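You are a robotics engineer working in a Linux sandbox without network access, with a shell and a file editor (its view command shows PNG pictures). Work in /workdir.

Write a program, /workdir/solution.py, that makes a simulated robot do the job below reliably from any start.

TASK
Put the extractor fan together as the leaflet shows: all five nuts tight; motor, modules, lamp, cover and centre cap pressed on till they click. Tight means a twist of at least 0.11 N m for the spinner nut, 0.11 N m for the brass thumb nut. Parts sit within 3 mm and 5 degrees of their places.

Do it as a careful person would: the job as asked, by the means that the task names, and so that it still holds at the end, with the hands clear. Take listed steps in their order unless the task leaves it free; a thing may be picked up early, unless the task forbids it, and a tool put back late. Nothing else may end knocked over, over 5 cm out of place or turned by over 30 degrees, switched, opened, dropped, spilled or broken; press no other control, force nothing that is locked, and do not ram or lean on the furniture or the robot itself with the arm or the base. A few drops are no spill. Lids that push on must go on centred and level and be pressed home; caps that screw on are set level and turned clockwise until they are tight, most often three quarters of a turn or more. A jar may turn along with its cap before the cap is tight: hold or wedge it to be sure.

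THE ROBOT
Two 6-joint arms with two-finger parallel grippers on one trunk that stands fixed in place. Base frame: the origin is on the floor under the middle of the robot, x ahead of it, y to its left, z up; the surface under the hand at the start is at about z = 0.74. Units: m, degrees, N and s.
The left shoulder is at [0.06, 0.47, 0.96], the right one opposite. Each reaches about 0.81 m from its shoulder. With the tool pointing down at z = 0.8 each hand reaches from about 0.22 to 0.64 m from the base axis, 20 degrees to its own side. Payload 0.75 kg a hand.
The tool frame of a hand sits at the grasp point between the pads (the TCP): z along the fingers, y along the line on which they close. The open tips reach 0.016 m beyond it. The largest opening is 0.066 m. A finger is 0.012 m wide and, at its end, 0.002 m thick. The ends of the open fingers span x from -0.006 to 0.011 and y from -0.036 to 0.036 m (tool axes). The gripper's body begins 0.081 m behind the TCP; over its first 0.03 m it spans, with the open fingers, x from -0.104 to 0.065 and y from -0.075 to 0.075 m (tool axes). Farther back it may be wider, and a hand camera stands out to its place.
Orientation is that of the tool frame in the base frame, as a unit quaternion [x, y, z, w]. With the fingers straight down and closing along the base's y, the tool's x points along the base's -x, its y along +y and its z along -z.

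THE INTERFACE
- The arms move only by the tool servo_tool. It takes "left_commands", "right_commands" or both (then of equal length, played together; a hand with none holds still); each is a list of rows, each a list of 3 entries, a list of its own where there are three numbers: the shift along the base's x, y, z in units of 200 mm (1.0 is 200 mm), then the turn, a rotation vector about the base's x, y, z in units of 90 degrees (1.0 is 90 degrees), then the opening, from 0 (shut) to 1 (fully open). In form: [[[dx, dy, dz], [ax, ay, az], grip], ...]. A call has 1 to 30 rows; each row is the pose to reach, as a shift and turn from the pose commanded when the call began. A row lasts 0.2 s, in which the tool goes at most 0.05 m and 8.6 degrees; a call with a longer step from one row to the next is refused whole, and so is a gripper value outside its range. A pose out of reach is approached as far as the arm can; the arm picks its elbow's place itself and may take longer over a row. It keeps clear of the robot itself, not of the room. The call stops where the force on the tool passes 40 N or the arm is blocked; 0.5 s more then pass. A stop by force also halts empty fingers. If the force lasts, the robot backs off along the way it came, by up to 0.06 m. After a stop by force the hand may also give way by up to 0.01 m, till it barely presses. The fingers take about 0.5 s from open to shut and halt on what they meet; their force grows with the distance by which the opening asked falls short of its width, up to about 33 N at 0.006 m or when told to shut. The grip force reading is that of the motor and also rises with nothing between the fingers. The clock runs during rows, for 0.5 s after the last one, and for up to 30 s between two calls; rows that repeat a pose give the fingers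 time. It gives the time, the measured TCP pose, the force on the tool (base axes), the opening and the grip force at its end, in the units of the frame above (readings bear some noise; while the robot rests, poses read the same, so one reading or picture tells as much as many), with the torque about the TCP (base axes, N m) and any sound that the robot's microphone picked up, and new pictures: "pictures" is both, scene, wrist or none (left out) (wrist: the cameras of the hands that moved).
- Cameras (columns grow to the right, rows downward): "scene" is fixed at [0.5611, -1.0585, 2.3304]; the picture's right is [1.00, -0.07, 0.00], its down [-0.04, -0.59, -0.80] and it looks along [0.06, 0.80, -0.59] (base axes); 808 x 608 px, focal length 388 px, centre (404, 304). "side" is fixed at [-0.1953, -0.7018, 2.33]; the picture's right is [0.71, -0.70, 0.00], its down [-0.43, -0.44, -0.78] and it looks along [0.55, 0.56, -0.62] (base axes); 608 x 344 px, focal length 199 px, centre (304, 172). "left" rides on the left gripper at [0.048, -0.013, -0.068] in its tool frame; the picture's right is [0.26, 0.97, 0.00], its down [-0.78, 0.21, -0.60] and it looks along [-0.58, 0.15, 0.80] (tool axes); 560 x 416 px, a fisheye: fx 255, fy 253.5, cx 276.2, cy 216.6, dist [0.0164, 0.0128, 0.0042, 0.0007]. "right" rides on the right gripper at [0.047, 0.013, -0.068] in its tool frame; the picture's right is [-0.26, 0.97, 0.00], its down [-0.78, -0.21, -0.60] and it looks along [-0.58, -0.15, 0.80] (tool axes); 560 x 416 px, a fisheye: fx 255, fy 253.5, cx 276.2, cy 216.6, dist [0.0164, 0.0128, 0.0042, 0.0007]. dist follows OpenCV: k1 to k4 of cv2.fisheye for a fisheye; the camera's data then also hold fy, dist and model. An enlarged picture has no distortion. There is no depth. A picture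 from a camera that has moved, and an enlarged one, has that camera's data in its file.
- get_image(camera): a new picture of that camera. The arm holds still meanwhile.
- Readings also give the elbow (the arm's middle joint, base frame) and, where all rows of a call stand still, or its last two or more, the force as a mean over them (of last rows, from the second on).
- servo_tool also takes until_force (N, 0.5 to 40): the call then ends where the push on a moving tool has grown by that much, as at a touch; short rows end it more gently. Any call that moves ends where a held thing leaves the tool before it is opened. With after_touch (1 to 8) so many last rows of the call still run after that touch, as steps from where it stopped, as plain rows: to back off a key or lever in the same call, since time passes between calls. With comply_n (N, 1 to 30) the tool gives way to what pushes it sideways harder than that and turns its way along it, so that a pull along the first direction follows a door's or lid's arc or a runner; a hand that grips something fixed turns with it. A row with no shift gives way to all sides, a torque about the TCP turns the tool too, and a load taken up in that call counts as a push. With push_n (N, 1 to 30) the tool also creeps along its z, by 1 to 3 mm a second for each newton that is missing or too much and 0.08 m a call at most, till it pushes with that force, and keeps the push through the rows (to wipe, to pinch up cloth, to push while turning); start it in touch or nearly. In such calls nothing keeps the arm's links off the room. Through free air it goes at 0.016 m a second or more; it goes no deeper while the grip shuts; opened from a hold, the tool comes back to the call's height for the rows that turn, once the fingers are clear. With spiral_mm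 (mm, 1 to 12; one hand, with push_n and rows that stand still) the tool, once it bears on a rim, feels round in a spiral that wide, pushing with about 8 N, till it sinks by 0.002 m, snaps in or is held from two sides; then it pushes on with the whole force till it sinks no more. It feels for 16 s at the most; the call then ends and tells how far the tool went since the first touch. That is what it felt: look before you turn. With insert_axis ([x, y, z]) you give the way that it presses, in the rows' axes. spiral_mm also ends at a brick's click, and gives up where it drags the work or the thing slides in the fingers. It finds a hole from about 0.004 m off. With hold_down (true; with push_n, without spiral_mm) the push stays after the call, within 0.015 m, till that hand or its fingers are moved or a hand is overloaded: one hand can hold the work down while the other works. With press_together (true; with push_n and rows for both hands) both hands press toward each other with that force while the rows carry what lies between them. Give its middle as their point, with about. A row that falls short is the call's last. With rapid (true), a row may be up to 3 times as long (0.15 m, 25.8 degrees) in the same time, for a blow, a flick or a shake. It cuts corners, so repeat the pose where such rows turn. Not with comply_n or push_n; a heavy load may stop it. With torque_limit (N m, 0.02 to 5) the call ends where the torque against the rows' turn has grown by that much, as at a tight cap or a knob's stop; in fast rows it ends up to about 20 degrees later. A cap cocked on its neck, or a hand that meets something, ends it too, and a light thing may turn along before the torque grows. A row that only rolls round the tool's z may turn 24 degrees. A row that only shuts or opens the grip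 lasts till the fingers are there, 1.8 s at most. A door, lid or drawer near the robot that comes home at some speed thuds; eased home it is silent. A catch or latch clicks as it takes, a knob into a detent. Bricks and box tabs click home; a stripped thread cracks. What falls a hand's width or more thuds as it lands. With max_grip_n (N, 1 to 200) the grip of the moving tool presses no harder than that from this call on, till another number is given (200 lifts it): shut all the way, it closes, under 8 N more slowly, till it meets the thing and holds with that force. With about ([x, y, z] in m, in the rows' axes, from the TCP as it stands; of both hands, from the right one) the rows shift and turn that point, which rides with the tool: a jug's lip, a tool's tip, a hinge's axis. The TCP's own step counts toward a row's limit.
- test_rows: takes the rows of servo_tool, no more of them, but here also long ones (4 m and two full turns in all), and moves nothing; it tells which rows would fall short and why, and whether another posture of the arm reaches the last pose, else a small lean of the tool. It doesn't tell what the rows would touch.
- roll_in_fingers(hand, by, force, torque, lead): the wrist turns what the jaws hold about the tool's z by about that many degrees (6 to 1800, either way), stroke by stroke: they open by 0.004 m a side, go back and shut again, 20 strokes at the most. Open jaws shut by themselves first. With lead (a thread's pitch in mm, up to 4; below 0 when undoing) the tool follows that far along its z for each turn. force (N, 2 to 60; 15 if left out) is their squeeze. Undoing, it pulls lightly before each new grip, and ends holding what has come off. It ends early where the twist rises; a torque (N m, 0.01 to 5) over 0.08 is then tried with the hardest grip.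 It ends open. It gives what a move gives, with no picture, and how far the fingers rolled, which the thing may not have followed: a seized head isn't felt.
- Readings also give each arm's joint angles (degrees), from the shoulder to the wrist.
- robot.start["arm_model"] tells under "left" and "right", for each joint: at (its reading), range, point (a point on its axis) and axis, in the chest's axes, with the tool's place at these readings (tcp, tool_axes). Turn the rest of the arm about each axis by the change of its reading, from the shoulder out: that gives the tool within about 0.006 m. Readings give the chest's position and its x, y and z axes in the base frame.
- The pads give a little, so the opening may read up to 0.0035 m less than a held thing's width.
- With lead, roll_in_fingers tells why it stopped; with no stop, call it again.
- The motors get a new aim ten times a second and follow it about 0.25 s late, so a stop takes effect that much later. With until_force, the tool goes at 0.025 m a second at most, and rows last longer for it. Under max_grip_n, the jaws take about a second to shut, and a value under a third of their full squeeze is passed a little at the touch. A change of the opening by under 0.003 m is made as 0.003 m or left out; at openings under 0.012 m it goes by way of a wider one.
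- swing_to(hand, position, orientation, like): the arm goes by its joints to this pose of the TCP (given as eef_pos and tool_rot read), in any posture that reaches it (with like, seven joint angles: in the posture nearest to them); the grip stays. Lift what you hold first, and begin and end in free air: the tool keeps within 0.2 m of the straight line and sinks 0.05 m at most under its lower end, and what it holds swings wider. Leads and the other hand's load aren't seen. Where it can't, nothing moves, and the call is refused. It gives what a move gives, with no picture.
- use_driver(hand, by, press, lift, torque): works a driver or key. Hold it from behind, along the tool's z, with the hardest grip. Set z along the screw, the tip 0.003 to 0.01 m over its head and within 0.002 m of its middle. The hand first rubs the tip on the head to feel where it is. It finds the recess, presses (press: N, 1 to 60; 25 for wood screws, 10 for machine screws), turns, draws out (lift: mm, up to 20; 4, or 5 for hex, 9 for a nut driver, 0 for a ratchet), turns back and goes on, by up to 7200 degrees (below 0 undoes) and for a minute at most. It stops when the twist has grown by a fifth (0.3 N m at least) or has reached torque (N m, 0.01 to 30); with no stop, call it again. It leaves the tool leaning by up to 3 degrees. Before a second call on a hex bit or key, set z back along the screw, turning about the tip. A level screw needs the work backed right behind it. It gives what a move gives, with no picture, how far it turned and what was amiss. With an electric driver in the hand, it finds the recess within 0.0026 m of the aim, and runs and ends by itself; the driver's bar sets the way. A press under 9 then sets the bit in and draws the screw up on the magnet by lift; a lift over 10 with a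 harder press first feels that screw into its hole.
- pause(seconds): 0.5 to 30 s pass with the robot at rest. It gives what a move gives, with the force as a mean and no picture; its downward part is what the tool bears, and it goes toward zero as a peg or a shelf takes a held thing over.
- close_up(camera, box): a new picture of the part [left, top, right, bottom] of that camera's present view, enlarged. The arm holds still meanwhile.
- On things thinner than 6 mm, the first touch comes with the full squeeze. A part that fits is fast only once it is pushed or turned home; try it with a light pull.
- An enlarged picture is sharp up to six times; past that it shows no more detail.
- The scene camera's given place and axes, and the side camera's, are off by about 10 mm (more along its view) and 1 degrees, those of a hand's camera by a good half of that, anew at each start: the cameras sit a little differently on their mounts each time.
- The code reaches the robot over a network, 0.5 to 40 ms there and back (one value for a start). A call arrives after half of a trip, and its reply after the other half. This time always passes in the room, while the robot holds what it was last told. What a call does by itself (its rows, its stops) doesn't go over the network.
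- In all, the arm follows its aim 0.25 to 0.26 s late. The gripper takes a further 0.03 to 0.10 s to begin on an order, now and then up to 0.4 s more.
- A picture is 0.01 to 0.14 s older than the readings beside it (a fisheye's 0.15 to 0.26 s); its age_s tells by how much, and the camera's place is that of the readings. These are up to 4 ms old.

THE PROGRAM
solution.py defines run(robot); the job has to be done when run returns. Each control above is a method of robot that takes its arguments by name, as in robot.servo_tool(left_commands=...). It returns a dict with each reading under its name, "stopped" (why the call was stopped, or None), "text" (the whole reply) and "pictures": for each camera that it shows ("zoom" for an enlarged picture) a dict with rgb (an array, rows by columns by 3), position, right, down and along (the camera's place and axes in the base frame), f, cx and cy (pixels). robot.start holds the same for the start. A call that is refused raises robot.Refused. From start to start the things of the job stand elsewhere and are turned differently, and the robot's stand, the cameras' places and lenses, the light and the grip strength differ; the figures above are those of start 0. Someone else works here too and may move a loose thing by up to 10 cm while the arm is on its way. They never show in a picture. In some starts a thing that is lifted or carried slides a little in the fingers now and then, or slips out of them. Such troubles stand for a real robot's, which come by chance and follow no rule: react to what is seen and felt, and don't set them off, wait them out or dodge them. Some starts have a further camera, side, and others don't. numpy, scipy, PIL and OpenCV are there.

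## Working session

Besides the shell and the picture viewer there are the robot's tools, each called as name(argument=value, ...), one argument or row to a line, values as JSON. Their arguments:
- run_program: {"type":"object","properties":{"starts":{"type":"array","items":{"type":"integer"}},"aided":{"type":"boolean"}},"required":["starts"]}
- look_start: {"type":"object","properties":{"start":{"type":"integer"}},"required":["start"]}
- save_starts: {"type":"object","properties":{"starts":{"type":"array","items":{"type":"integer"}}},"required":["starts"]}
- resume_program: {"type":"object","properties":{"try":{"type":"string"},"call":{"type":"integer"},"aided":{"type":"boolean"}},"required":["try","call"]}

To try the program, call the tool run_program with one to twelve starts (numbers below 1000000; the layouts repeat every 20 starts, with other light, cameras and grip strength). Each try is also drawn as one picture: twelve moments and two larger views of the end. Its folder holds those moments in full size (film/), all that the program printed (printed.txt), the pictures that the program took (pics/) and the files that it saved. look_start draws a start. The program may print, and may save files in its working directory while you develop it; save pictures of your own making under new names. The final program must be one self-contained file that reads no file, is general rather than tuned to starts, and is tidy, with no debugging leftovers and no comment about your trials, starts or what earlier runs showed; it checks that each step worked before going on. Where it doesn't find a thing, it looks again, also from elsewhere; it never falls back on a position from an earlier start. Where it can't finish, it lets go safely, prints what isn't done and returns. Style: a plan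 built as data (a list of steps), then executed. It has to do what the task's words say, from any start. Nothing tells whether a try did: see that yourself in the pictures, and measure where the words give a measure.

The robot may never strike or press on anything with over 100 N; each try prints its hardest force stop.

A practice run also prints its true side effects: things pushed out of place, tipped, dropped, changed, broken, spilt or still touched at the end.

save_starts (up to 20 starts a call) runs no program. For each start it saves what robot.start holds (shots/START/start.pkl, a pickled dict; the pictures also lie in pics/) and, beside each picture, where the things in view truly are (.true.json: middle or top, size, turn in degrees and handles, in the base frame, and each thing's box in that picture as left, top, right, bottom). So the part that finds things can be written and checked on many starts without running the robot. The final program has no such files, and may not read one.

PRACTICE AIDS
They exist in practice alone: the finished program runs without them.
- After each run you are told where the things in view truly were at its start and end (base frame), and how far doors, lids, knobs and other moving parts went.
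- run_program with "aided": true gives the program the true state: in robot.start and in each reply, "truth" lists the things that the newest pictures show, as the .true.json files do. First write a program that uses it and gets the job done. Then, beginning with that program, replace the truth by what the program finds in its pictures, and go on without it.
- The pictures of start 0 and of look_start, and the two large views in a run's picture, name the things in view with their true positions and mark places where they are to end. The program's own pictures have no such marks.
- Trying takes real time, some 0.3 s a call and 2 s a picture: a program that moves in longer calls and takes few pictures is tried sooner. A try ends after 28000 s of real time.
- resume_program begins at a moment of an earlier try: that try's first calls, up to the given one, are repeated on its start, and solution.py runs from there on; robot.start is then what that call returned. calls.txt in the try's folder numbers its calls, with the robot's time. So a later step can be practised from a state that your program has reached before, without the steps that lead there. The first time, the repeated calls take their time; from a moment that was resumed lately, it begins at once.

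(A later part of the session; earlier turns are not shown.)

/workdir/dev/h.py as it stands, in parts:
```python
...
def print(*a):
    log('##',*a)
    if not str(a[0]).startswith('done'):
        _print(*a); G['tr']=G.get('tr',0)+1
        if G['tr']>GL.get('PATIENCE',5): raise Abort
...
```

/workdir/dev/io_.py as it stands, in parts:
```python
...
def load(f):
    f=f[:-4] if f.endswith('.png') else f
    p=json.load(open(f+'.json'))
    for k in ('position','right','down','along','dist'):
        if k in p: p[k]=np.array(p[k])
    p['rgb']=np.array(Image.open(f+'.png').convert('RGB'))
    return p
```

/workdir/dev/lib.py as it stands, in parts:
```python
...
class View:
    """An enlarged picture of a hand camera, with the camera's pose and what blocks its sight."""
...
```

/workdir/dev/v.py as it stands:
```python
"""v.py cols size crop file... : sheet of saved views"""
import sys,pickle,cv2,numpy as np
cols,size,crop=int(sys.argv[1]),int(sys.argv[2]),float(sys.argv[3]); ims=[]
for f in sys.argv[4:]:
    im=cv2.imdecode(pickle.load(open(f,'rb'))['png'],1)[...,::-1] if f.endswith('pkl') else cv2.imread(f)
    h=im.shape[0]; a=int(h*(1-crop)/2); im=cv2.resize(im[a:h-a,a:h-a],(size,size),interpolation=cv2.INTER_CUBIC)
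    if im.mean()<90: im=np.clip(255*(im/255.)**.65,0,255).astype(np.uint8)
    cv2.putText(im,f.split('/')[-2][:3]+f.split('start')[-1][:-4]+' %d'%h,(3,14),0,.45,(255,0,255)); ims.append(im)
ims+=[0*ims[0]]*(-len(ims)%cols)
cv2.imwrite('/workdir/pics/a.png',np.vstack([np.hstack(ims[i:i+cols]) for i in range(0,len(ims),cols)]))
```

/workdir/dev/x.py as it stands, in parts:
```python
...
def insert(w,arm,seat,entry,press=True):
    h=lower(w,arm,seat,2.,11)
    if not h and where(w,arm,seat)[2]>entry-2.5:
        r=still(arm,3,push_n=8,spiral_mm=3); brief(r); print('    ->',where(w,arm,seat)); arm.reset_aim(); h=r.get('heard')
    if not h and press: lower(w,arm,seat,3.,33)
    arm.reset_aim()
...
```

run_program(
  starts=[20,22,24,28,30,31,34,35],
)

```text
start 20: the program ran to its end; ended at 1293 s after 885 calls; force stops 0; side effects: none; picture: runs/052_start20/film.png
truly, at the start (base frame, m): fan housing middle [0.442, -0.027, 0.779], turned -2.0 degrees; impeller middle [0.349, 0.444, 0.761], turned 164.0 degrees; fan grille middle [0.486, 0.338, 0.761], turned 177.0 degrees; fan motor middle [0.321, 0.216, 0.78], turned -125.0 degrees; spinner nut middle [0.534, 0.189, 0.758], turned 126.0 degrees; timer module middle [0.4, -0.192, 0.764], turned 178.0 degrees; humidity sensor middle [0.322, -0.421, 0.764], turned -19.0 degrees; pilot lamp middle [0.528, -0.367, 0.761], turned 161.0 degrees; terminal cover middle [0.381, -0.351, 0.767], turned -99.0 degrees; brass thumb nut middle [0.354, 0.291, 0.755], turned 48.0 degrees; brass thumb nut middle [0.468, 0.169, 0.75], turned 173.0 degrees; brass thumb nut middle [0.531, -0.23, 0.755], turned 30.0 degrees; brass thumb nut middle [0.577, -0.34, 0.755], turned -90.0 degrees; brass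 centre cap middle [0.303, -0.175, 0.752], turned 33.0 degrees; fan fittings board middle [0.433, -0.327, 0.744], turned -93.0 degrees
truly, at the end (base frame, m): fan housing middle [0.299, 0.01, 0.779], turned -86.0 degrees; impeller middle [0.296, 0.041, 0.789], turned 118.0 degrees; fan grille middle [0.297, 0.04, 0.816], turned 94.0 degrees; fan motor middle [0.297, 0.04, 0.778], turned -138.0 degrees; spinner nut middle [0.297, 0.04, 0.81], turned -167.0 degrees; timer module middle [0.346, -0.063, 0.765], turned -86.0 degrees; humidity sensor middle [0.296, -0.066, 0.765], turned 4.0 degrees; terminal cover middle [0.324, -0.065, 0.768], turned -86.0 degrees; brass thumb nut middle [0.235, 0.094, 0.815], turned 75.0 degrees; brass thumb nut middle [0.351, 0.102, 0.815], turned -57.0 degrees; brass thumb nut middle [0.243, -0.022, 0.815], turned -127.0 degrees; brass thumb nut middle [0.359, -0.014, 0.815], turned 82.0 degrees; brass centre cap middle [0.297, 0.04, 0.83], turned 12.0 degrees; fan fittings board middle [0.433, -0.327, 0.744], turned -93.0 degrees; fan parts board middle [0.435, 0.319, 0.744], turned -93.0 degrees
grille: the grille did not go in; trying again
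thumb nut: the thumb nut was not there to be gripped again; trying again
END 1293.3

start 22: the program ran to its end; ended at 1432 s after 937 calls; force stops 0; side effects: none; picture: runs/052_start22/film.png
truly, at the start (base frame, m): fan housing middle [0.386, 0.138, 0.779], turned -7.0 degrees; impeller middle [0.347, 0.528, 0.761], turned 7.0 degrees; fan grille middle [0.507, 0.549, 0.761], turned 92.0 degrees; fan motor middle [0.302, 0.283, 0.78], turned -159.0 degrees; spinner nut middle [0.455, 0.283, 0.758], turned -30.0 degrees; timer module middle [0.316, -0.394, 0.751], turned 92.0 degrees; humidity sensor middle [0.411, -0.209, 0.764], turned 92.0 degrees; pilot lamp middle [0.36, -0.162, 0.761], turned 49.0 degrees; terminal cover middle [0.307, -0.277, 0.767], turned -86.0 degrees; brass thumb nut middle [0.31, 0.388, 0.755], turned 74.0 degrees; brass thumb nut middle [0.515, 0.272, 0.751], turned -128.0 degrees; brass thumb nut middle [0.307, -0.335, 0.755], turned -170.0 degrees; brass centre cap middle [0.552, -0.094, 0.752], turned 151.0 degrees; fan fittings board middle [0.41, -0.233, 0.744], turned -94.0 degrees; fan parts board middle [0.413, 0.414, 0.744], turned -89.0 degrees; fan leaflet middle [0.698, 0.182, 0.873], turned -90.0 degrees
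truly, at the end (base frame, m): fan housing middle [0.327, -0.01, 0.779], turned 176.0 degrees; impeller middle [0.355, -0.012, 0.789], turned -171.0 degrees; fan grille middle [0.356, -0.013, 0.816], turned -4.0 degrees; fan motor middle [0.357, -0.012, 0.778], turned -176.0 degrees; spinner nut middle [0.357, -0.012, 0.81], turned -152.0 degrees; humidity sensor middle [0.252, 0.003, 0.765], turned 86.0 degrees; pilot lamp middle [0.255, 0.053, 0.762], turned 43.0 degrees; terminal cover middle [0.25, -0.025, 0.768], turned -4.0 degrees; brass thumb nut middle [0.419, 0.041, 0.815], turned -136.0 degrees; brass thumb nut middle [0.303, 0.05, 0.815], turned 93.0 degrees; brass thumb nut middle [0.295, -0.066, 0.815], turned -102.0 degrees; brass thumb nut middle [0.41, -0.075, 0.815], turned 29.0 degrees; brass centre cap middle [0.356, -0.013, 0.83], turned -100.0 degrees; fan parts board middle [0.413, 0.414, 0.744], turned -89.0 degrees; fan fittings board middle [0.41, -0.233, 0.744], turned -94.0 degrees
END 1431.6

start 24: the program ran to its end; ended at 1463 s after 942 calls; force stops 0; side effects: none; picture: runs/052_start24/film.png
truly, at the start (base frame, m): fan housing middle [0.441, 0.122, 0.779], turned -15.0 degrees; impeller middle [0.363, 0.561, 0.761], turned 69.0 degrees; fan grille middle [0.575, 0.505, 0.76], turned 179.0 degrees; fan motor middle [0.466, 0.332, 0.78], turned -166.0 degrees; spinner nut middle [0.276, 0.319, 0.753], turned -1.0 degrees; timer module middle [0.346, -0.305, 0.762], turned -137.0 degrees; humidity sensor middle [0.286, -0.291, 0.764], turned -178.0 degrees; pilot lamp middle [0.566, -0.101, 0.761], turned 33.0 degrees; terminal cover middle [0.509, -0.307, 0.764], turned 69.0 degrees; brass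 thumb nut middle [0.352, 0.442, 0.755], turned -75.0 degrees; brass thumb nut middle [0.389, 0.361, 0.755], turned 131.0 degrees; brass thumb nut middle [0.329, -0.172, 0.755], turned -175.0 degrees; brass thumb nut middle [0.59, -0.179, 0.746], turned -167.0 degrees; brass centre cap middle [0.474, -0.17, 0.756], turned 35.0 degrees; fan fittings board middle [0.419, -0.159, 0.744], turned -87.0 degrees; fan parts board middle [0.413, 0.464, 0.744], turned -90.0 degrees
truly, at the end (base frame, m): fan housing middle [0.355, 0.189, 0.779], turned -72.0 degrees; impeller middle [0.345, 0.216, 0.789], turned -101.0 degrees; fan grille middle [0.345, 0.217, 0.816], turned 108.0 degrees; fan motor middle [0.346, 0.217, 0.778], turned 62.0 degrees; spinner nut middle [0.346, 0.217, 0.81], turned -109.0 degrees; pilot lamp middle [0.324, 0.099, 0.762], turned 62.0 degrees; terminal cover middle [0.398, 0.123, 0.768], turned -72.0 degrees; brass thumb nut middle [0.309, 0.144, 0.815], turned 7.0 degrees; brass thumb nut middle [0.273, 0.254, 0.815], turned -77.0 degrees; brass thumb nut middle [0.419, 0.18, 0.815], turned -31.0 degrees; brass thumb nut middle [0.383, 0.291, 0.815], turned 42.0 degrees; brass centre cap middle [0.345, 0.217, 0.83], turned 93.0 degrees; fan parts board middle [0.413, 0.464, 0.744], turned -90.0 degrees; fan fittings board middle [0.419, -0.159, 0.744], turned -87.0 degrees
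END 1463.1

start 28: the program ran to its end; ended at 1350 s after 873 calls; force stops 0; side effects: none; picture: runs/052_start28/film.png
truly, at the start (base frame, m): fan housing middle [0.464, 0.065, 0.779], turned 26.0 degrees; impeller middle [0.324, 0.452, 0.761], turned 88.0 degrees; fan grille middle [0.483, 0.551, 0.761], turned -151.0 degrees; fan motor middle [0.327, 0.362, 0.78], turned 173.0 degrees; spinner nut middle [0.585, 0.311, 0.753], turned -10.0 degrees; timer module middle [0.382, -0.219, 0.764], turned 28.0 degrees; humidity sensor middle [0.36, -0.278, 0.764], turned 117.0 degrees; pilot lamp middle [0.269, -0.169, 0.761], turned 98.0 degrees; terminal cover middle [0.396, -0.368, 0.765], turned 118.0 degrees; brass thumb nut middle [0.441, 0.361, 0.755], turned -50.0 degrees; brass thumb nut middle [0.545, 0.305, 0.755], turned -159.0 degrees; brass thumb nut middle [0.517, -0.278, 0.755], turned 7.0 degrees; brass thumb nut middle [0.553, -0.122, 0.755], turned -140.0 degrees; brass centre cap middle [0.591, -0.229, 0.747], turned -58.0 degrees; fan parts board middle [0.421, 0.409, 0.744], turned -88.0 degrees; fan fittings board middle [0.411, -0.216, 0.744], turned -89.0 degrees
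truly, at the end (base frame, m): fan housing middle [0.343, 0.12, 0.779], turned -119.0 degrees; impeller middle [0.359, 0.147, 0.789], turned 42.0 degrees; fan grille middle [0.358, 0.145, 0.816], turned 151.0 degrees; fan motor middle [0.358, 0.146, 0.778], turned 143.0 degrees; spinner nut middle [0.358, 0.146, 0.81], turned 123.0 degrees; timer module middle [0.342, 0.033, 0.765], turned 61.0 degrees; terminal cover middle [0.323, 0.044, 0.768], turned -119.0 degrees; brass thumb nut middle [0.437, 0.168, 0.815], turned -77.0 degrees; brass thumb nut middle [0.335, 0.225, 0.815], turned -173.0 degrees; brass thumb nut middle [0.279, 0.124, 0.815], turned 81.0 degrees; brass thumb nut middle [0.38, 0.067, 0.815], turned -44.0 degrees; brass centre cap middle [0.358, 0.145, 0.83], turned 30.0 degrees; fan parts board middle [0.421, 0.409, 0.744], turned -88.0 degrees; fan fittings board middle [0.411, -0.216, 0.744], turned -89.0 degrees
END 1350.4

start 30: the program ran to its end; ended at 282 s after 172 calls; force stops 0; side effects: none; picture: runs/052_start30/film.png
truly, at the start (base frame, m): fan housing middle [0.408, -0.056, 0.779], turned 174.0 degrees; impeller middle [0.383, 0.359, 0.761], turned -58.0 degrees; fan grille middle [0.547, 0.291, 0.761], turned -77.0 degrees; fan motor middle [0.371, 0.147, 0.78], turned -87.0 degrees; spinner nut middle [0.302, 0.098, 0.749], turned -97.0 degrees; timer module middle [0.328, -0.527, 0.751], turned -55.0 degrees; humidity sensor middle [0.39, -0.333, 0.764], turned 90.0 degrees; pilot lamp middle [0.514, -0.436, 0.761], turned 94.0 degrees; terminal cover middle [0.561, -0.373, 0.767], turned 105.0 degrees; brass thumb nut middle [0.332, 0.223, 0.755], turned -20.0 degrees; brass thumb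 nut middle [0.422, 0.237, 0.755], turned 131.0 degrees; brass thumb nut middle [0.468, -0.406, 0.755], turned -10.0 degrees; brass thumb nut middle [0.431, -0.391, 0.755], turned -89.0 degrees; brass centre cap middle [0.374, -0.235, 0.756], turned 146.0 degrees; fan fittings board middle [0.407, -0.369, 0.744], turned -90.0 degrees; fan parts board middle [0.423, 0.256, 0.744], turned -94.0 degrees
truly, at the end (base frame, m): fan housing middle [0.322, -0.029, 0.779], turned -94.0 degrees; impeller middle [0.324, -0.001, 0.789], turned -92.0 degrees; fan grille middle [0.547, 0.29, 0.761], turned -77.0 degrees; fan motor middle [0.324, 0.001, 0.778], turned -107.0 degrees; spinner nut middle [0.282, 0.101, 0.749], turned -163.0 degrees; timer module middle [0.328, -0.527, 0.751], turned -55.0 degrees; humidity sensor middle [0.39, -0.333, 0.764], turned 90.0 degrees; pilot lamp middle [0.514, -0.436, 0.761], turned 94.0 degrees; terminal cover middle [0.561, -0.373, 0.767], turned 105.0 degrees; brass thumb nut middle [0.332, 0.223, 0.755], turned -20.0 degrees; brass thumb nut middle [0.422, 0.237, 0.755], turned 131.0 degrees; brass thumb nut middle [0.468, -0.406, 0.755], turned -10.0 degrees; brass thumb nut middle [0.431, -0.391, 0.755], turned -89.0 degrees; brass centre cap middle [0.374, -0.235, 0.756], turned 146.0 degrees; fan fittings board middle [0.407, -0.369, 0.744], turned -90.0 degrees; fan parts board middle [0.423, 0.256, 0.744], turned -94.0 degrees
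spinner nut: the left hand cannot get there; trying again
spinner nut: the left hand cannot get there; trying again
spinner nut: the left hand cannot get there; trying again
spinner nut: the left hand cannot get there; trying again
spinner nut: the left hand cannot get there; trying again
spinner nut: the left hand cannot get there; trying again
spinner nut: the left hand cannot get there; trying again
spinner nut: the left hand cannot get there; trying again
ABORT
END 281.6

start 31: the program ran to its end; ended at 1299 s after 857 calls; force stops 0; side effects: none; picture: runs/052_start31/film.png
truly, at the start (base frame, m): fan housing middle [0.491, -0.025, 0.779], turned 91.0 degrees; impeller middle [0.342, 0.305, 0.761], turned -10.0 degrees; fan grille middle [0.535, 0.415, 0.761], turned 29.0 degrees; fan motor middle [0.317, 0.161, 0.776], turned -76.0 degrees; spinner nut middle [0.469, 0.18, 0.758], turned 112.0 degrees; timer module middle [0.507, -0.46, 0.764], turned 176.0 degrees; humidity sensor middle [0.614, -0.355, 0.751], turned 154.0 degrees; pilot lamp middle [0.552, -0.422, 0.761], turned 37.0 degrees; terminal cover middle [0.312, -0.449, 0.765], turned 160.0 degrees; brass thumb nut middle [0.38, 0.22, 0.755], turned 118.0 degrees; brass thumb nut middle [0.381, 0.463, 0.75], turned 169.0 degrees; brass thumb nut middle [0.444, -0.234, 0.755], turned 30.0 degrees; brass thumb nut middle [0.341, -0.273, 0.755], turned -25.0 degrees; brass centre cap middle [0.383, -0.335, 0.756], turned -23.0 degrees; fan fittings board middle [0.431, -0.32, 0.744], turned -100.0 degrees; fan parts board middle [0.402, 0.313, 0.744], turned -90.0 degrees
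truly, at the end (base frame, m): fan housing middle [0.301, -0.024, 0.779], turned -84.0 degrees; impeller middle [0.299, 0.005, 0.789], turned -38.0 degrees; fan grille middle [0.297, 0.005, 0.816], turned 6.0 degrees; fan motor middle [0.298, 0.005, 0.778], turned -71.0 degrees; spinner nut middle [0.298, 0.005, 0.81], turned 115.0 degrees; timer module middle [0.35, -0.096, 0.765], turned -84.0 degrees; humidity sensor middle [0.3, -0.101, 0.765], turned 96.0 degrees; pilot lamp middle [0.251, -0.106, 0.762], turned 87.0 degrees; terminal cover middle [0.328, -0.098, 0.768], turned -85.0 degrees; brass thumb nut middle [0.235, 0.058, 0.815], turned 85.0 degrees; brass thumb nut middle [0.35, 0.069, 0.815], turned -127.0 degrees; brass thumb nut middle [0.246, -0.058, 0.815], turned -105.0 degrees; brass thumb nut middle [0.361, -0.047, 0.815], turned -30.0 degrees; brass centre cap middle [0.297, 0.005, 0.83], turned 11.0 degrees; fan parts board middle [0.403, 0.313, 0.744], turned -90.0 degrees; fan fittings board middle [0.431, -0.32, 0.744], turned -100.0 degrees
END 1299.0

start 34: the program ran to its end; ended at 1337 s after 889 calls; force stops 0; side effects: none; picture: runs/052_start34/film.png
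truly, at the start (base frame, m): fan housing middle [0.476, -0.044, 0.779], turned 87.0 degrees; impeller middle [0.317, 0.353, 0.761], turned -48.0 degrees; fan grille middle [0.576, 0.358, 0.76], turned -6.0 degrees; fan motor middle [0.441, 0.246, 0.78], turned -104.0 degrees; spinner nut middle [0.589, 0.194, 0.758], turned 172.0 degrees; timer module middle [0.518, -0.49, 0.751], turned -63.0 degrees; humidity sensor middle [0.39, -0.212, 0.764], turned -174.0 degrees; pilot lamp middle [0.426, -0.166, 0.747], turned -179.0 degrees; terminal cover middle [0.587, -0.364, 0.766], turned 103.0 degrees; brass thumb nut middle [0.41, 0.183, 0.755], turned -161.0 degrees; brass thumb nut middle [0.339, 0.224, 0.755], turned -114.0 degrees; brass thumb nut middle [0.325, -0.432, 0.755], turned -173.0 degrees; brass thumb nut middle [0.507, -0.274, 0.755], turned 47.0 degrees; brass centre cap middle [0.441, -0.358, 0.756], turned -64.0 degrees; fan parts board middle [0.424, 0.273, 0.744], turned -79.0 degrees; fan fittings board middle [0.428, -0.323, 0.744], turned -90.0 degrees
truly, at the end (base frame, m): fan housing middle [0.315, -0.017, 0.779], turned -98.0 degrees; impeller middle [0.319, 0.011, 0.789], turned -96.0 degrees; fan grille middle [0.319, 0.012, 0.816], turned -97.0 degrees; fan motor middle [0.319, 0.012, 0.778], turned -157.0 degrees; spinner nut middle [0.319, 0.012, 0.81], turned 131.0 degrees; timer module middle [0.346, -0.098, 0.765], turned 82.0 degrees; humidity sensor middle [0.297, -0.092, 0.765], turned 173.0 degrees; pilot lamp middle [0.247, -0.085, 0.762], turned 39.0 degrees; terminal cover middle [0.325, -0.095, 0.768], turned -97.0 degrees; brass thumb nut middle [0.269, 0.077, 0.815], turned -127.0 degrees; brass thumb nut middle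 [0.384, 0.062, 0.815], turned -153.0 degrees; brass thumb nut middle [0.253, -0.038, 0.815], turned -76.0 degrees; brass thumb nut middle [0.368, -0.053, 0.815], turned 59.0 degrees; brass centre cap middle [0.319, 0.012, 0.83], turned -27.0 degrees; fan fittings board middle [0.428, -0.323, 0.744], turned -90.0 degrees; fan parts board middle [0.424, 0.274, 0.744], turned -79.0 degrees
timer: the right hand missed its hold; trying again
END 1336.6

start 35: the program ran to its end; ended at 1155 s after 689 calls; force stops 0; side effects: none; picture: runs/052_start35/film.png
truly, at the start (base frame, m): fan housing middle [0.425, -0.103, 0.779], turned 97.0 degrees; impeller middle [0.348, 0.237, 0.761], turned -85.0 degrees; fan grille middle [0.496, 0.309, 0.761], turned 132.0 degrees; fan motor middle [0.338, 0.134, 0.78], turned -88.0 degrees; spinner nut middle [0.486, 0.062, 0.758], turned -66.0 degrees; timer module middle [0.29, -0.471, 0.764], turned 78.0 degrees; humidity sensor middle [0.481, -0.357, 0.764], turned -21.0 degrees; pilot lamp middle [0.27, -0.509, 0.761], turned 4.0 degrees; terminal cover middle [0.375, -0.537, 0.767], turned 168.0 degrees; brass thumb nut middle [0.313, 0.325, 0.75], turned 179.0 degrees; brass thumb nut middle [0.56, 0.195, 0.755], turned -82.0 degrees; brass thumb nut middle [0.53, -0.289, 0.755], turned -28.0 degrees; brass thumb nut middle [0.59, -0.292, 0.746], turned 169.0 degrees; brass centre cap middle [0.446, -0.435, 0.756], turned -28.0 degrees; fan parts board middle [0.433, 0.191, 0.744], turned -85.0 degrees; fan fittings board middle [0.421, -0.418, 0.744], turned -93.0 degrees
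truly, at the end (base frame, m): fan housing middle [0.317, -0.056, 0.779], turned -92.0 degrees; impeller middle [0.319, -0.027, 0.789], turned 2.0 degrees; fan grille middle [0.499, 0.313, 0.761], turned 131.0 degrees; fan motor middle [0.318, -0.026, 0.778], turned -107.0 degrees; spinner nut middle [0.318, -0.026, 0.81], turned -176.0 degrees; timer module middle [0.29, -0.471, 0.764], turned 78.0 degrees; humidity sensor middle [0.481, -0.357, 0.764], turned -21.0 degrees; pilot lamp middle [0.27, -0.509, 0.761], turned 4.0 degrees; terminal cover middle [0.375, -0.537, 0.767], turned 168.0 degrees; brass thumb nut middle [0.313, 0.336, 0.75], turned -176.0 degrees; brass thumb nut middle [0.559, 0.197, 0.755], turned -84.0 degrees; brass thumb nut middle [0.53, -0.289, 0.755], turned -28.0 degrees; brass thumb nut middle [0.59, -0.292, 0.746], turned 169.0 degrees; brass centre cap middle [0.446, -0.435, 0.756], turned -28.0 degrees; fan parts board middle [0.432, 0.197, 0.744], turned -86.0 degrees; fan fittings board middle [0.421, -0.418, 0.744], turned -93.0 degrees
spinner nut: the left hand has no free way; trying again
lamp: the lamp was not found; trying again
lamp: the lamp was not found; trying again
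lamp: the lamp was not found; trying again
lamp: the lamp was not found; trying again
lamp: the lamp was not found; trying again
lamp: the lamp was not found; trying again
lamp: the lamp was not found; trying again
ABORT
END 1154.5
```

```bash
cd /workdir; tail -qn1 runs/052_*/log.txt; echo; awk '/== 6 /{p=1} p' runs/052_start30/log.txt | cut -c1-170 | grep -v "settle\|descend" | head -40;  grep "part " runs/052_start30/log.txt | head -3; echo; grep "part \|scores" runs/052_start35/log.txt | head -28 | cut -c1-170
```

```text
 885 1293 END real 2564
 937 1432 END real 2828
 942 1463 END real 2648
 873 1350 END real 2481
 172  282 END real 484
 857 1299 END real 2452
 889 1337 END real 2540
 689 1154 END real 1788

  83  166 == 6 bring the housing within reach (real 286 s, cpu 44)
  85  171   housing 0.69 [ 0.1 -0.2 -0. ] [-0. -0.  0.]
  91  178   grab miss [-0.3  1.4  1. ] w 3.0
  96  191   housing 0.65 [ 0.3  0.2 -0.1] [-0.   0.  -8.6]
  96  191   dragged right [397.5 -64.2 740. ] L0 h174 -> [307.5 -34.2 740. ] L0 h-86 got [312.  -37.4 739.9] L0 h-95 hold [21.6  0.  63. ] pitch 0
  96  191 ## done: bring the housing within reach
  96  191 == 7 press the motor in (real 324 s, cpu 46)
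  96  191   hold left pitch 0 lean 0 w 40.0  0.1s
  99  200   loose motor 0.54 (other way 0.15) [363.7 138.9 749.4] L0 h0 moved [-0.4  0.   1.1]
  99  200   hold left pitch 0 lean 0 w 40.0  0.1s
 104  207   grab miss [-0.2 -0.4  0.1] w 38.8
 106  211   housing 0.64 [ 0.4 -0.6  0.1] [ 0.   0.  -0.3]
 106  211   held 0.60 [ 1.3 -0.  31.1] L0.5 slid [-0.  -0.2  0.2] [-0.5  0.   0. ] w 38.8
 127  231   inserted [-0.5  0.4  1.4] L0 h0
 131  234    > servo_tool snap 
 131  234   press True F 17.5 moved [-0.1  0.3 -1.1]
 134  238 ## done: press the motor in
 134  238 == 8 put the impeller on (real 404 s, cpu 48)
 134  238   hold left pitch 0 lean 0 w 34.0  0.1s
 136  242   loose impeller 0.71 (other way 0.00) [378.  351.6 747.8] L0 h13 moved [-0.5 -0.4  0.4]
 136  242   hold left pitch 0 lean 0 w 34.0  0.1s
 141  249   grab miss [-0.7 -0.1  0.5] w 32.7
 143  253   housing 0.67 [-1.  -0.5  0.1] [ 0.  -0.   0.4]
 143  253   held 0.65 [ 1.2 -0.  29.9] L0.3 slid [-0.5 -0.1 -0.2] [-0.3  0.1  0.2] w 32.7
 165  274   inserted [ 0.3 -0.  -0.7] L1 h-0
 168  276   housing 0.65 [-0.1  0.  -0.1] [-0.  0. -0.]
 168  276   seated 0.69 [ 0.5  0.  -0.8] L0 h-0
 168  276 ## done: put the impeller on
 168  276 == 9 tighten the spinner nut (real 477 s, cpu 50)
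 168  276 ## spinner nut: the left hand cannot get there; trying again
 170  279 ## spinner nut: the left hand cannot get there; trying again
 172  282 ## spinner nut: the left hand cannot get there; trying again
 172  282 ## spinner nut: the left hand cannot get there; trying again
 172  282 ## spinner nut: the left hand cannot get there; trying again
 172  282 ## spinner nut: the left hand cannot get there; trying again
 172  282 ## spinner nut: the left hand cannot get there; trying again
 172  282 ## spinner nut: the left hand cannot get there; trying again
 172  282 ABORT
 172  282 END real 484
  83  166   part motor [364.1 138.8 748.3] L0 h0
  83  166   part impeller [378.5 352.  747.4] L0 h13
  83  166   part spinner nut [222.7 279.3 751.2] L90 h-92

  52   93   scores motor 0.64 impel 0.78 spinn 0.69 lamp 0.00 humid 0.00 timer 0.00 termi 0.45 grill 0.72 thumb 0.76 thumb 0.00 thumb 0.00 thumb 0.00 centr 0.00
  54  100   scores motor 0.64 impel 0.78 spinn 0.69 lamp 0.00 humid 0.00 timer 0.00 termi 0.46 grill 0.72 thumb 0.77 thumb 0.00 thumb 0.00 thumb 0.00 centr 0.00
  56  107   scores motor 0.64 impel 0.78 spinn 0.69 lamp 0.00 humid 0.00 timer 0.00 termi 0.46 grill 0.72 thumb 0.77 thumb 0.00 thumb 0.00 thumb 0.00 centr 0.00
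  58  111   scores motor 0.64 impel 0.78 spinn 0.69 lamp 0.00 humid 0.00 timer 0.00 termi 0.46 grill 0.72 thumb 0.77 thumb 0.67 thumb 0.00 thumb 0.00 centr 0.00
  60  116   scores motor 0.64 impel 0.78 spinn 0.69 lamp 0.00 humid 0.00 timer 0.00 termi 0.46 grill 0.72 thumb 0.77 thumb 0.67 thumb 0.00 thumb 0.00 centr 0.00
  63  123   scores motor 0.64 impel 0.78 spinn 0.69 lamp 0.00 humid 1.03 timer 0.87 termi 0.55 grill 0.72 thumb 0.77 thumb 0.69 thumb 0.67 thumb 0.66 centr 0.65
  65  129   scores motor 0.64 impel 0.78 spinn 0.69 lamp 0.00 humid 1.03 timer 0.87 termi 0.68 grill 0.72 thumb 0.77 thumb 0.69 thumb 0.67 thumb 0.66 centr 0.65
  67  133   scores motor 0.64 impel 0.78 spinn 0.69 lamp 0.00 humid 1.03 timer 0.87 termi 0.68 grill 0.72 thumb 0.77 thumb 0.69 thumb 0.67 thumb 0.66 centr 0.65
  69  138   scores motor 0.64 impel 0.78 spinn 0.69 lamp 0.00 humid 1.03 timer 0.87 termi 0.68 grill 0.72 thumb 0.77 thumb 0.69 thumb 0.67 thumb 0.66 centr 0.65
  71  141   scores motor 0.64 impel 0.78 spinn 0.69 lamp 0.00 humid 1.03 timer 0.87 termi 0.68 grill 0.72 thumb 0.77 thumb 0.69 thumb 0.68 thumb 0.67 centr 0.65
  73  147   scores motor 0.64 impel 0.78 spinn 0.69 lamp 0.00 humid 1.03 timer 0.87 termi 0.68 grill 0.72 thumb 0.77 thumb 0.69 thumb 0.68 thumb 0.67 centr 0.65
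  75  150   scores motor 0.64 impel 0.78 spinn 0.69 lamp 0.00 humid 1.03 timer 0.87 termi 0.68 grill 0.72 thumb 0.77 thumb 0.69 thumb 0.68 thumb 0.67 centr 0.65
  77  156   scores motor 0.64 impel 0.78 spinn 0.69 lamp 0.00 humid 1.03 timer 0.87 termi 0.68 grill 0.72 thumb 0.77 thumb 0.69 thumb 0.68 thumb 0.67 centr 0.65
  79  162   scores motor 0.64 impel 0.78 spinn 0.69 lamp 0.00 humid 1.03 timer 0.87 termi 0.68 grill 0.72 thumb 0.77 thumb 0.69 thumb 0.68 thumb 0.67 centr 0.65
  81  168   scores motor 0.64 impel 0.78 spinn 0.69 lamp 0.00 humid 1.03 timer 0.87 termi 0.68 grill 0.72 thumb 0.77 thumb 0.69 thumb 0.68 thumb 0.67 centr 0.65
  83  174   scores motor 0.64 impel 0.78 spinn 0.69 lamp 0.00 humid 1.03 timer 0.87 termi 0.68 grill 0.72 thumb 0.77 thumb 0.69 thumb 0.68 thumb 0.67 centr 0.65
  85  179   scores motor 0.64 impel 0.78 spinn 0.69 lamp 0.00 humid 1.03 timer 0.87 termi 0.68 grill 0.72 thumb 0.77 thumb 0.69 thumb 0.68 thumb 0.67 centr 0.65
  87  182   scores motor 0.64 impel 0.78 spinn 0.69 lamp 0.00 humid 1.03 timer 0.87 termi 0.68 grill 0.72 thumb 0.77 thumb 0.69 thumb 0.68 thumb 0.67 centr 0.65
  89  189   scores motor 0.64 impel 0.78 spinn 0.69 lamp 0.00 humid 1.03 timer 0.87 termi 0.68 grill 0.72 thumb 0.77 thumb 0.69 thumb 0.68 thumb 0.67 centr 0.65
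  91  193   scores motor 0.64 impel 0.78 spinn 0.69 lamp 0.00 humid 1.03 timer 0.87 termi 0.68 grill 0.72 thumb 0.77 thumb 0.69 thumb 0.68 thumb 0.67 centr 0.65
  93  197   scores motor 0.64 impel 0.78 spinn 0.69 lamp 0.00 humid 1.03 timer 0.87 termi 0.68 grill 0.72 thumb 0.77 thumb 0.69 thumb 0.68 thumb 0.67 centr 0.65
  95  204   scores motor 0.64 impel 0.78 spinn 0.69 lamp 0.00 humid 1.03 timer 0.87 termi 0.68 grill 0.72 thumb 0.77 thumb 0.69 thumb 0.68 thumb 0.67 centr 0.65
  95  204   part motor [337.1 131.1 748.7] L0 h-0
  95  204   part impeller [347.9 235.4 747. ] L0 h59
  95  204   part spinner nut [485.8  57.5 748.7] L0 h0
  95  204   part lamp LOST
  95  204   part humidity sensor [ 479.4 -360.4  748. ] L0 h69
  95  204   part timer [ 285.  -478.3  748.5] L10 h78
```

```bash
cd /workdir; awk '/== 6 /{p=1} p' runs/052_start35/log.txt | cut -c1-170 | grep -v "settle\|descend\|centre \|   roll\|  housing" | head -70
```

```text
  95  204 == 6 bring the housing within reach (real 319 s, cpu 56)
 104  223   grab miss [ 0.8  0.3 -0.4] w 3.6
 110  235   dragged right [ 422.9 -106.5  740. ] L0 h97 -> [ 392.9 -121.5  740. ] L0 h-33 got [ 395.6 -126.   740. ] L0 h-26 hold [21.6 -0.  63. ] pitch 0
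 117  244   grab miss [-0.5 -0.4  2.1] w 3.2
 122  253   dragged right [ 395.6 -126.   740. ] L0 h-26 -> [350.6 -51.  740. ] L0 h-6 got [352.8 -58.2 740. ] L0 h-3 hold [21.6 -0.  63. ] pitch 0
 128  262   grab miss [ 0.3  1.1 -0.8] w 3.1
 134  275   dragged right [352.8 -58.2 740. ] L0 h-3 -> [322.8 -73.2 740. ] L0 h-93 got [324.9 -75.4 740. ] L0 h-85 hold [21.6 -0.  63. ] pitch 0
 134  275 ## done: bring the housing within reach
 134  275 == 7 press the motor in (real 428 s, cpu 62)
 134  275   hold left pitch 0 lean 0 w 40.0  0.1s
 137  284   loose motor 0.49 (other way 0.11) [337.3 131.1 748.6] L0 h0 moved [ 0.2  0.1 -0.1]
 137  284   hold left pitch 0 lean 0 w 40.0  0.1s
 142  290   grab miss [0.6 0.1 0.2] w 39.1
 144  294   held 0.60 [ 0.   0.1 30.7] L0.1 slid [-0.4  0.1 -0.1] [ 0.1 -0.1  0. ] w 39.1
 158  308   inserted [ 0.8 -0.4  1.4] L0 h0
 163  313    > servo_tool snap 
 163  313   press True F 19.6 moved [-0.2  0.2 -1.4]
 166  317 ## done: press the motor in
 166  317 == 8 put the impeller on (real 496 s, cpu 64)
 166  317   hold left pitch 10 lean 10 w 34.0  0.1s
 168  321   loose impeller 0.71 (other way 0.00) [348.6 235.  747.5] L0 h59 moved [ 0.7 -0.4  0.5]
 168  321   hold left pitch 10 lean 10 w 34.0  0.1s
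 172  327   grab miss [ 0.9 -0.3 -0.3] w 31.5
 174  332   held 0.68 [-1.5  0.2 33.5] L7.6 slid [-0.5  0.2  3. ] [0.  2.4 0.2] w 31.3
 191  349   inserted [-0.5 -0.3 -0.6] L1 h-0
 194  351   seated 0.69 [ 0.1  0.1 -0.7] L0 h-0
 194  351 ## done: put the impeller on
 194  351 == 9 tighten the spinner nut (real 553 s, cpu 65)
 194  351   hold left pitch 0 lean 0 w 24.0  2.8s
 194  351 ## spinner nut: the left hand has no free way; trying again
 196  357   hold left pitch 0 lean 0 w 24.0  2.4s
 199  370   loose spinner nut 0.66 (other way 0.37) [484.9  58.  747.6] L1 h-0 moved [-0.8  0.5 -1.2]
 199  370   hold left pitch 0 lean 0 w 24.0  1.9s
 203  377   grab miss [ 0.9 -0.6  0. ] w 22.4
 206  388   held 0.64 [ 2.1  0.4 17. ] L0.9 slid [ 0.2  0.4 -2.4] [-0.9 -0.3 -0. ] w 22.3
 219  401   inserted [1.2 0.2 5.3] L0 h-0
 285  504    > servo_tool  stopped in row 14 (left hand): the torque grew by the amount asked; the commanded pose is now the measured one
 300  521    > servo_tool  stopped in row 4 (left hand): the torque grew by the amount asked; the commanded pose is now the measured one
 304  524   seated 0.65 [-0.  -0.   0.1] L0 h0
 304  524 ## done: tighten the spinner nut
 304  524 == 10 press the lamp in (real 879 s, cpu 76)
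 306  529   scores lamp 0.00
 308  533   scores lamp 0.00
 310  536   scores lamp 0.00
 312  539   scores lamp 0.00
 314  542   scores lamp 0.00
 316  545   scores lamp 0.00
 318  548   scores lamp 0.00
 320  551   scores lamp 0.00
 322  554   scores lamp 0.00
 324  556   scores lamp 0.00
 327  561   scores lamp 0.00
 329  564   scores lamp 0.56
 329  564   part lamp [ 270.1 -515.6  742.1] L14 h-103
 329  564   hold right pitch 20 lean 6 w 14.0  0.0s
 331  567   loose lamp 0.15 (other way 0.11) [ 272.  -532.1  756.9] L85 h-178 moved [ 4.2 -5.2  4. ]
 333  570   scores lamp 0.00
 335  572   scores lamp 0.00
 337  576   scores lamp 0.00
 339  578   scores lamp 0.00
 341  581   scores lamp 0.00
 343  584   scores lamp 0.00
 345  586   scores lamp 0.38
 347  589   scores lamp 0.38
 349  592   scores lamp 0.38
 351  595   scores lamp 0.38
 353  597   scores lamp 0.44
 353  597   part lamp [ 267.  -511.1  747.7] L0 h0
 353  597   hold right pitch 20 lean 20 w 14.0  0.1s
 355  603   loose lamp 0.25 (other way 0.03) [ 268.2 -513.3  755.4] L5 h-5 moved [ 0.2 -1.8  7.6]
```

```bash
cd /workdir; grep "scores" runs/052_start30/log.txt | cut -c1-60 | head -20; awk '/== 10 /{p=1} p' runs/052_start35/log.txt | grep "loose\|part " | cut -c1-130 | head; rm -f pics/a.png; python dev/v.py 4 400 1.0 runs/052_start35/ov_0331_loose.jpg runs/052_start35/ov_0355_loose.jpg runs/052_start35/v_0329.pkl runs/052_start35/v_0353.pkl runs/052_start35/v_0065.pkl runs/052_start35/v_0067.pkl runs/052_start35/v_0069.pkl runs/052_start35/v_0355.pkl runs/052_start30/v_005[2468].pkl
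```

```text
  52   91   scores motor 0.63 impel 0.77 spinn 0.00 lamp 0.0
  54   97   scores motor 0.63 impel 0.77 spinn 0.45 lamp 0.0
  56  101   scores motor 0.63 impel 0.77 spinn 0.45 lamp 0.0
  58  107   scores motor 0.63 impel 0.77 spinn 0.45 lamp 0.0
  60  113   scores motor 0.63 impel 0.77 spinn 0.45 lamp 0.0
  63  118   scores motor 0.63 impel 0.77 spinn 0.45 lamp 0.7
  65  124   scores motor 0.63 impel 0.77 spinn 0.45 lamp 0.7
  67  128   scores motor 0.63 impel 0.77 spinn 0.45 lamp 0.7
  69  132   scores motor 0.63 impel 0.77 spinn 0.45 lamp 0.7
  71  137   scores motor 0.63 impel 0.77 spinn 0.45 lamp 0.7
  73  141   scores motor 0.63 impel 0.77 spinn 0.45 lamp 0.7
  75  147   scores motor 0.63 impel 0.77 spinn 0.45 lamp 0.7
  77  150   scores motor 0.63 impel 0.77 spinn 0.45 lamp 0.7
  79  155   scores motor 0.63 impel 0.77 spinn 0.45 lamp 0.7
  81  160   scores motor 0.63 impel 0.77 spinn 0.45 lamp 0.7
  83  166   scores motor 0.63 impel 0.77 spinn 0.45 lamp 0.7
 329  564   part lamp [ 270.1 -515.6  742.1] L14 h-103
 331  567   loose lamp 0.15 (other way 0.11) [ 272.  -532.1  756.9] L85 h-178 moved [ 4.2 -5.2  4. ]
 353  597   part lamp [ 267.  -511.1  747.7] L0 h0
 355  603   loose lamp 0.25 (other way 0.03) [ 268.2 -513.3  755.4] L5 h-5 moved [ 0.2 -1.8  7.6]
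 379  638   part lamp [ 264.5 -514.   741.6] L0 h-0
 381  641   loose lamp 0.19 (other way 0.03) [ 268.8 -512.7  745.9] L11 h2 moved [2.1 1.4 4.1]
 425  713   part lamp LOST
 469  785   part lamp LOST
 513  850   part lamp LOST
 557  926   part lamp LOST
```

View /workdir/pics/a.png

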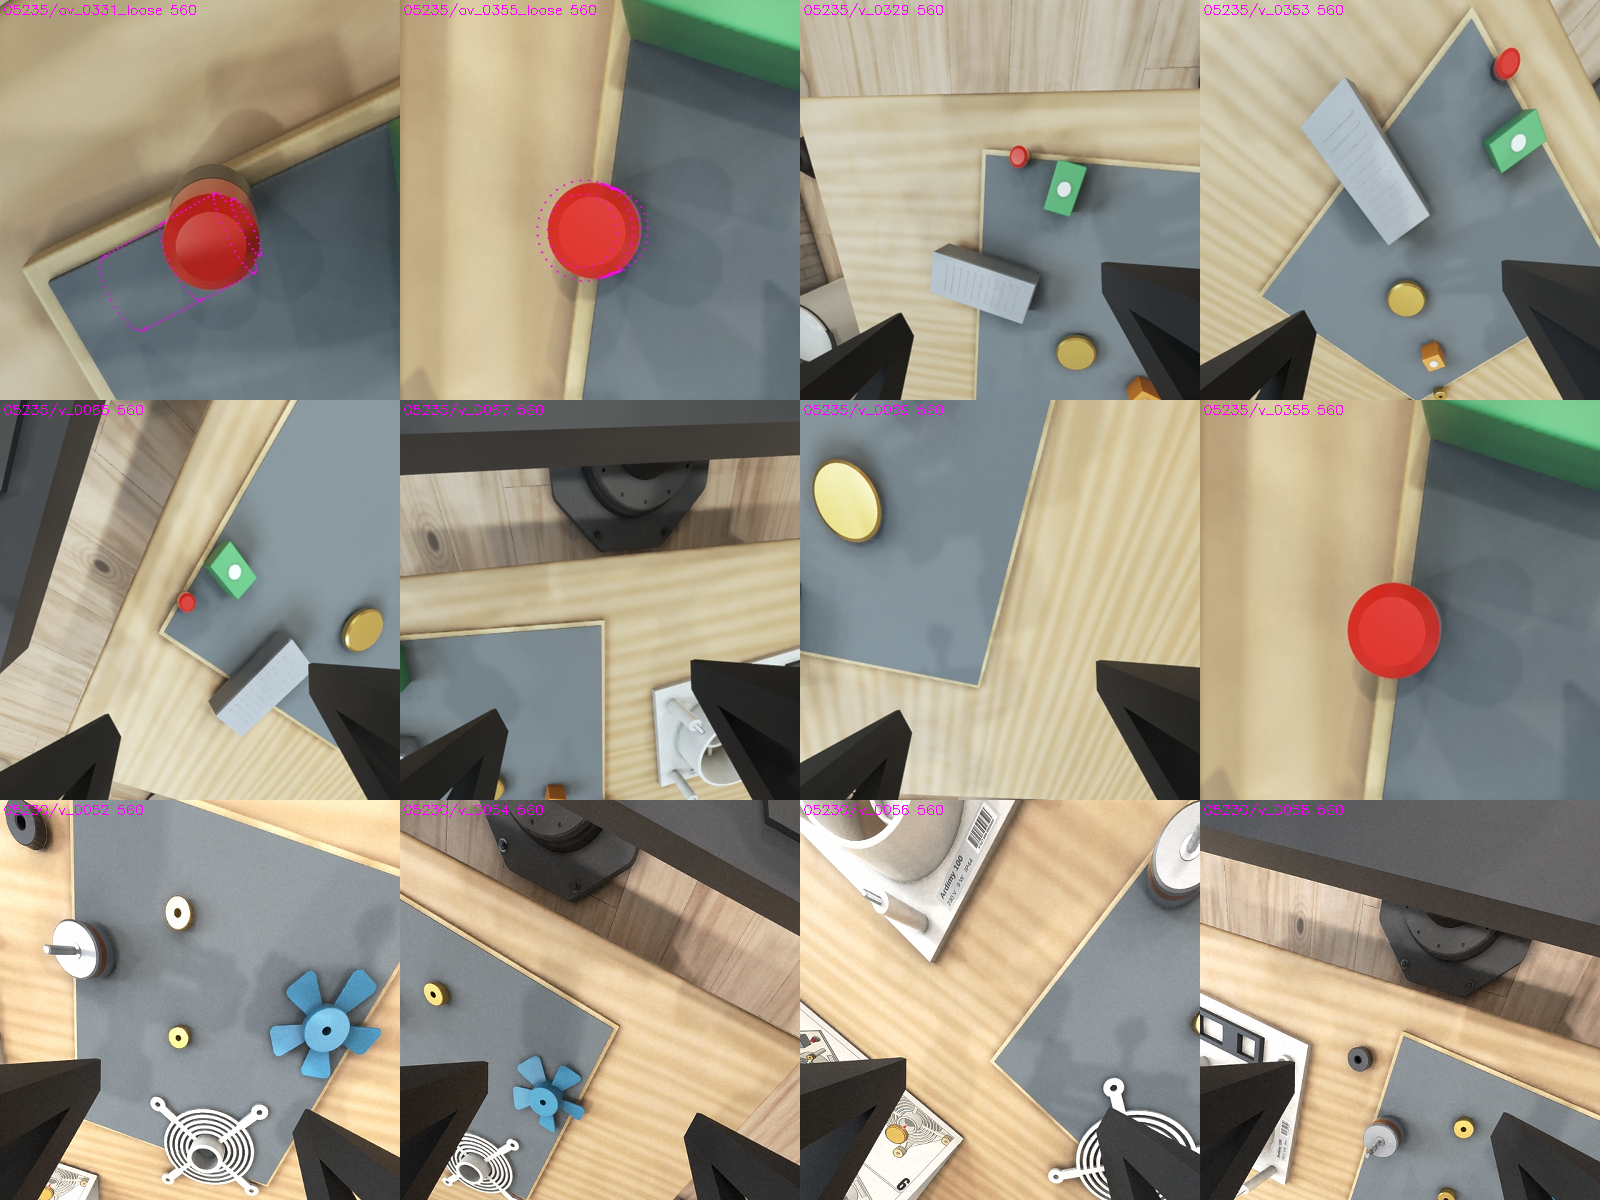

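```bash
cd /workdir/dev; cat d3.py | head -12; cat sv.py; cat > d8.py <<'EOF'
import sys,os; sys.path.insert(0,'/workdir/dev'); os.chdir('/tmp')
exec(open('/workdir/dev/lib.py').read()+open('/workdir/dev/h.py').read()); print=_print
def view_of(run,n,f,without=None):
    d=pickle.load(open('/workdir/runs/%s/v_%04d.pkl'%(run,n),'rb'))
    v=View(dict(rgb=cv2.imdecode(d['png'],1),f=d['f'],cx=d['cx'],cy=d['cy'],position=d['pose'][:3,3]/1000,right=d['pose'][:3,0],down=d['pose'][:3,1],along=d['pose'][:3,2]),d['pose'],[],d['neutral'])
    return v,d
EOF
sed -n '/^class View/,/def shows/p' ../src/s3_vision.py
```

```text
import sys; sys.path.insert(0,'/workdir')
import os; os.chdir('/tmp')
from solution import *
import solution as S
f=restore('/workdir/runs/046_start0/state16.pkl',None)
arm=f.arms[0]; part=[p for p in f.parts if p.kind is NUT and lean(p.pose)>1][0]
part.pose=move(301.2,140,750)@turn('z',-90*DEG)@turn('x',LYING)@move(z=-6)
for k in range(4):
    part.pose=move(301.2,140,750)@turn('z',k*90*DEG)@turn('x',LYING)@move(z=-6)
    h=f._plan_hold(part,FITTINGS[9][1],1); S._print(h.tool[:3,2],arm.solve(h.tool)/DEG,arm.solve(h.tool@move(z=-38))/DEG,(h.tool@move(z=-238))[:3,3])
from lib import *
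import pickle,glob,time
np.set_printoptions(precision=2,suppress=True,linewidth=200)
def unpack(d):
    return View(dict(rgb=cv2.imdecode(d['png'],1),f=d['f'],cx=d['cx'],cy=d['cy']),d['pose'],[(fingers_shape(d.get("width",66)),d["tool"])],d.get("neutral",np.zeros(3)))
def survey_data(s):
    return pickle.load(open(sorted(glob.glob('/workdir/runs/*_start%d/survey.pkl'%s))[-1],'rb'))
def sheet(ims,cols,size,out='/workdir/pics/a.png'):
    ims=[cv2.resize(m,(size,size),interpolation=cv2.INTER_AREA) for m in ims]; ims+=[0*ims[0]]*(-len(ims)%cols)
    cv2.imwrite(out,np.vstack([np.hstack(ims[i:i+cols]) for i in range(0,len(ims),cols)])[...,::-1])
NAMES={'fan motor':MOTOR,'impeller':IMPELLER,'spinner nut':SPINNER,'pilot lamp':LAMP,'humidity sensor':SENSOR,'timer module':TIMER,'terminal cover':COVER,'fan grille':GRILLE,'brass thumb nut':NUT,'brass centre cap':CAP}
STARTS=[0,1,2,4,6,9,10,11,14,15,16,18]
def true_parts(D):
    """truth in the arms' frame"""
    H=D['S']['right'][1]; t=[t for t in D['T'] if t['name']=='fan housing'][-1]
    F=H@inverse(move(t['centre'][0]*1000,t['centre'][1]*1000,TABLE)@turn('z',t['yaw']*DEG))
    return [(NAMES[t['name']],apply(F,np.array([t['centre']])*1000)[0],t.get('tilt',0)) for t in D['T'] if t['name'] in NAMES]
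class View:
    """An enlarged picture of a hand camera, with the camera's pose and what blocks its sight."""

    def __init__(self, picture, pose, screens, neutral):
        self.focal = float(picture["f"])
        self.centre = np.array([picture["cx"], picture["cy"]]) - 0.5
        self.rgb = np.ascontiguousarray(picture["rgb"][..., :3])
        self.size = np.array(self.rgb.shape[1::-1])
        self.pose = pose
        self.screens = screens
        self.neutral = neutral
        self._develop(self.rgb)

    def _develop(self, rgb):
        self.lab = cv2.GaussianBlur(cv2.cvtColor(rgb.astype(np.float32) / 255, cv2.COLOR_RGB2Lab), (0, 0), 0.9)
        self._fields, self._paints = {}, {}

    def without_print(self):
        """The same view with small dark marks wiped out."""
        view = copy(self)
        view._develop(cv2.medianBlur(cv2.morphologyEx(self.rgb, cv2.MORPH_CLOSE, np.ones((9, 9))), 9))
        return view

    def pixels(self, points):
        """Pixels of points given in the camera's frame."""
        return self.centre + self.focal * points[..., :2] / np.maximum(points[..., 2:], 1.0)

    def project(self, points):
        return self.pixels(apply(inverse(self.pose), points))

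    def shows(self, points):
```

```bash
cd /workdir; python - <<'EOF'
import json,glob,numpy as np
for s in range(20):
    T={}
    for f in glob.glob(f'shots/{s}/**/*.true.json',recursive=True):
        d=json.load(open(f)); d=d if isinstance(d,list) else d.get('things',d)
        for t in d:
            if 'middle' in t: T[(t['name'],round(t['middle'][0],2),round(t['middle'][1],2))]=t['middle']
    b=[v[0] for k,v in T.items() if 'board' in k[0]]
    p=[(v[0],k[0]) for k,v in T.items() if 'board' not in k[0] and 'leaflet' not in k[0] and 'table' not in k[0]]
    print(s,'front %.0f'%(1000*min(b)-170),np.round(b,3),'min',min(p),'max',max(p)[0],end=' | ' if s%2==0 else '\n')
EOF
```

```text
Traceback (most recent call last):
  File "<stdin>", line 10, in <module>
ValueError: min() iterable argument is empty
```

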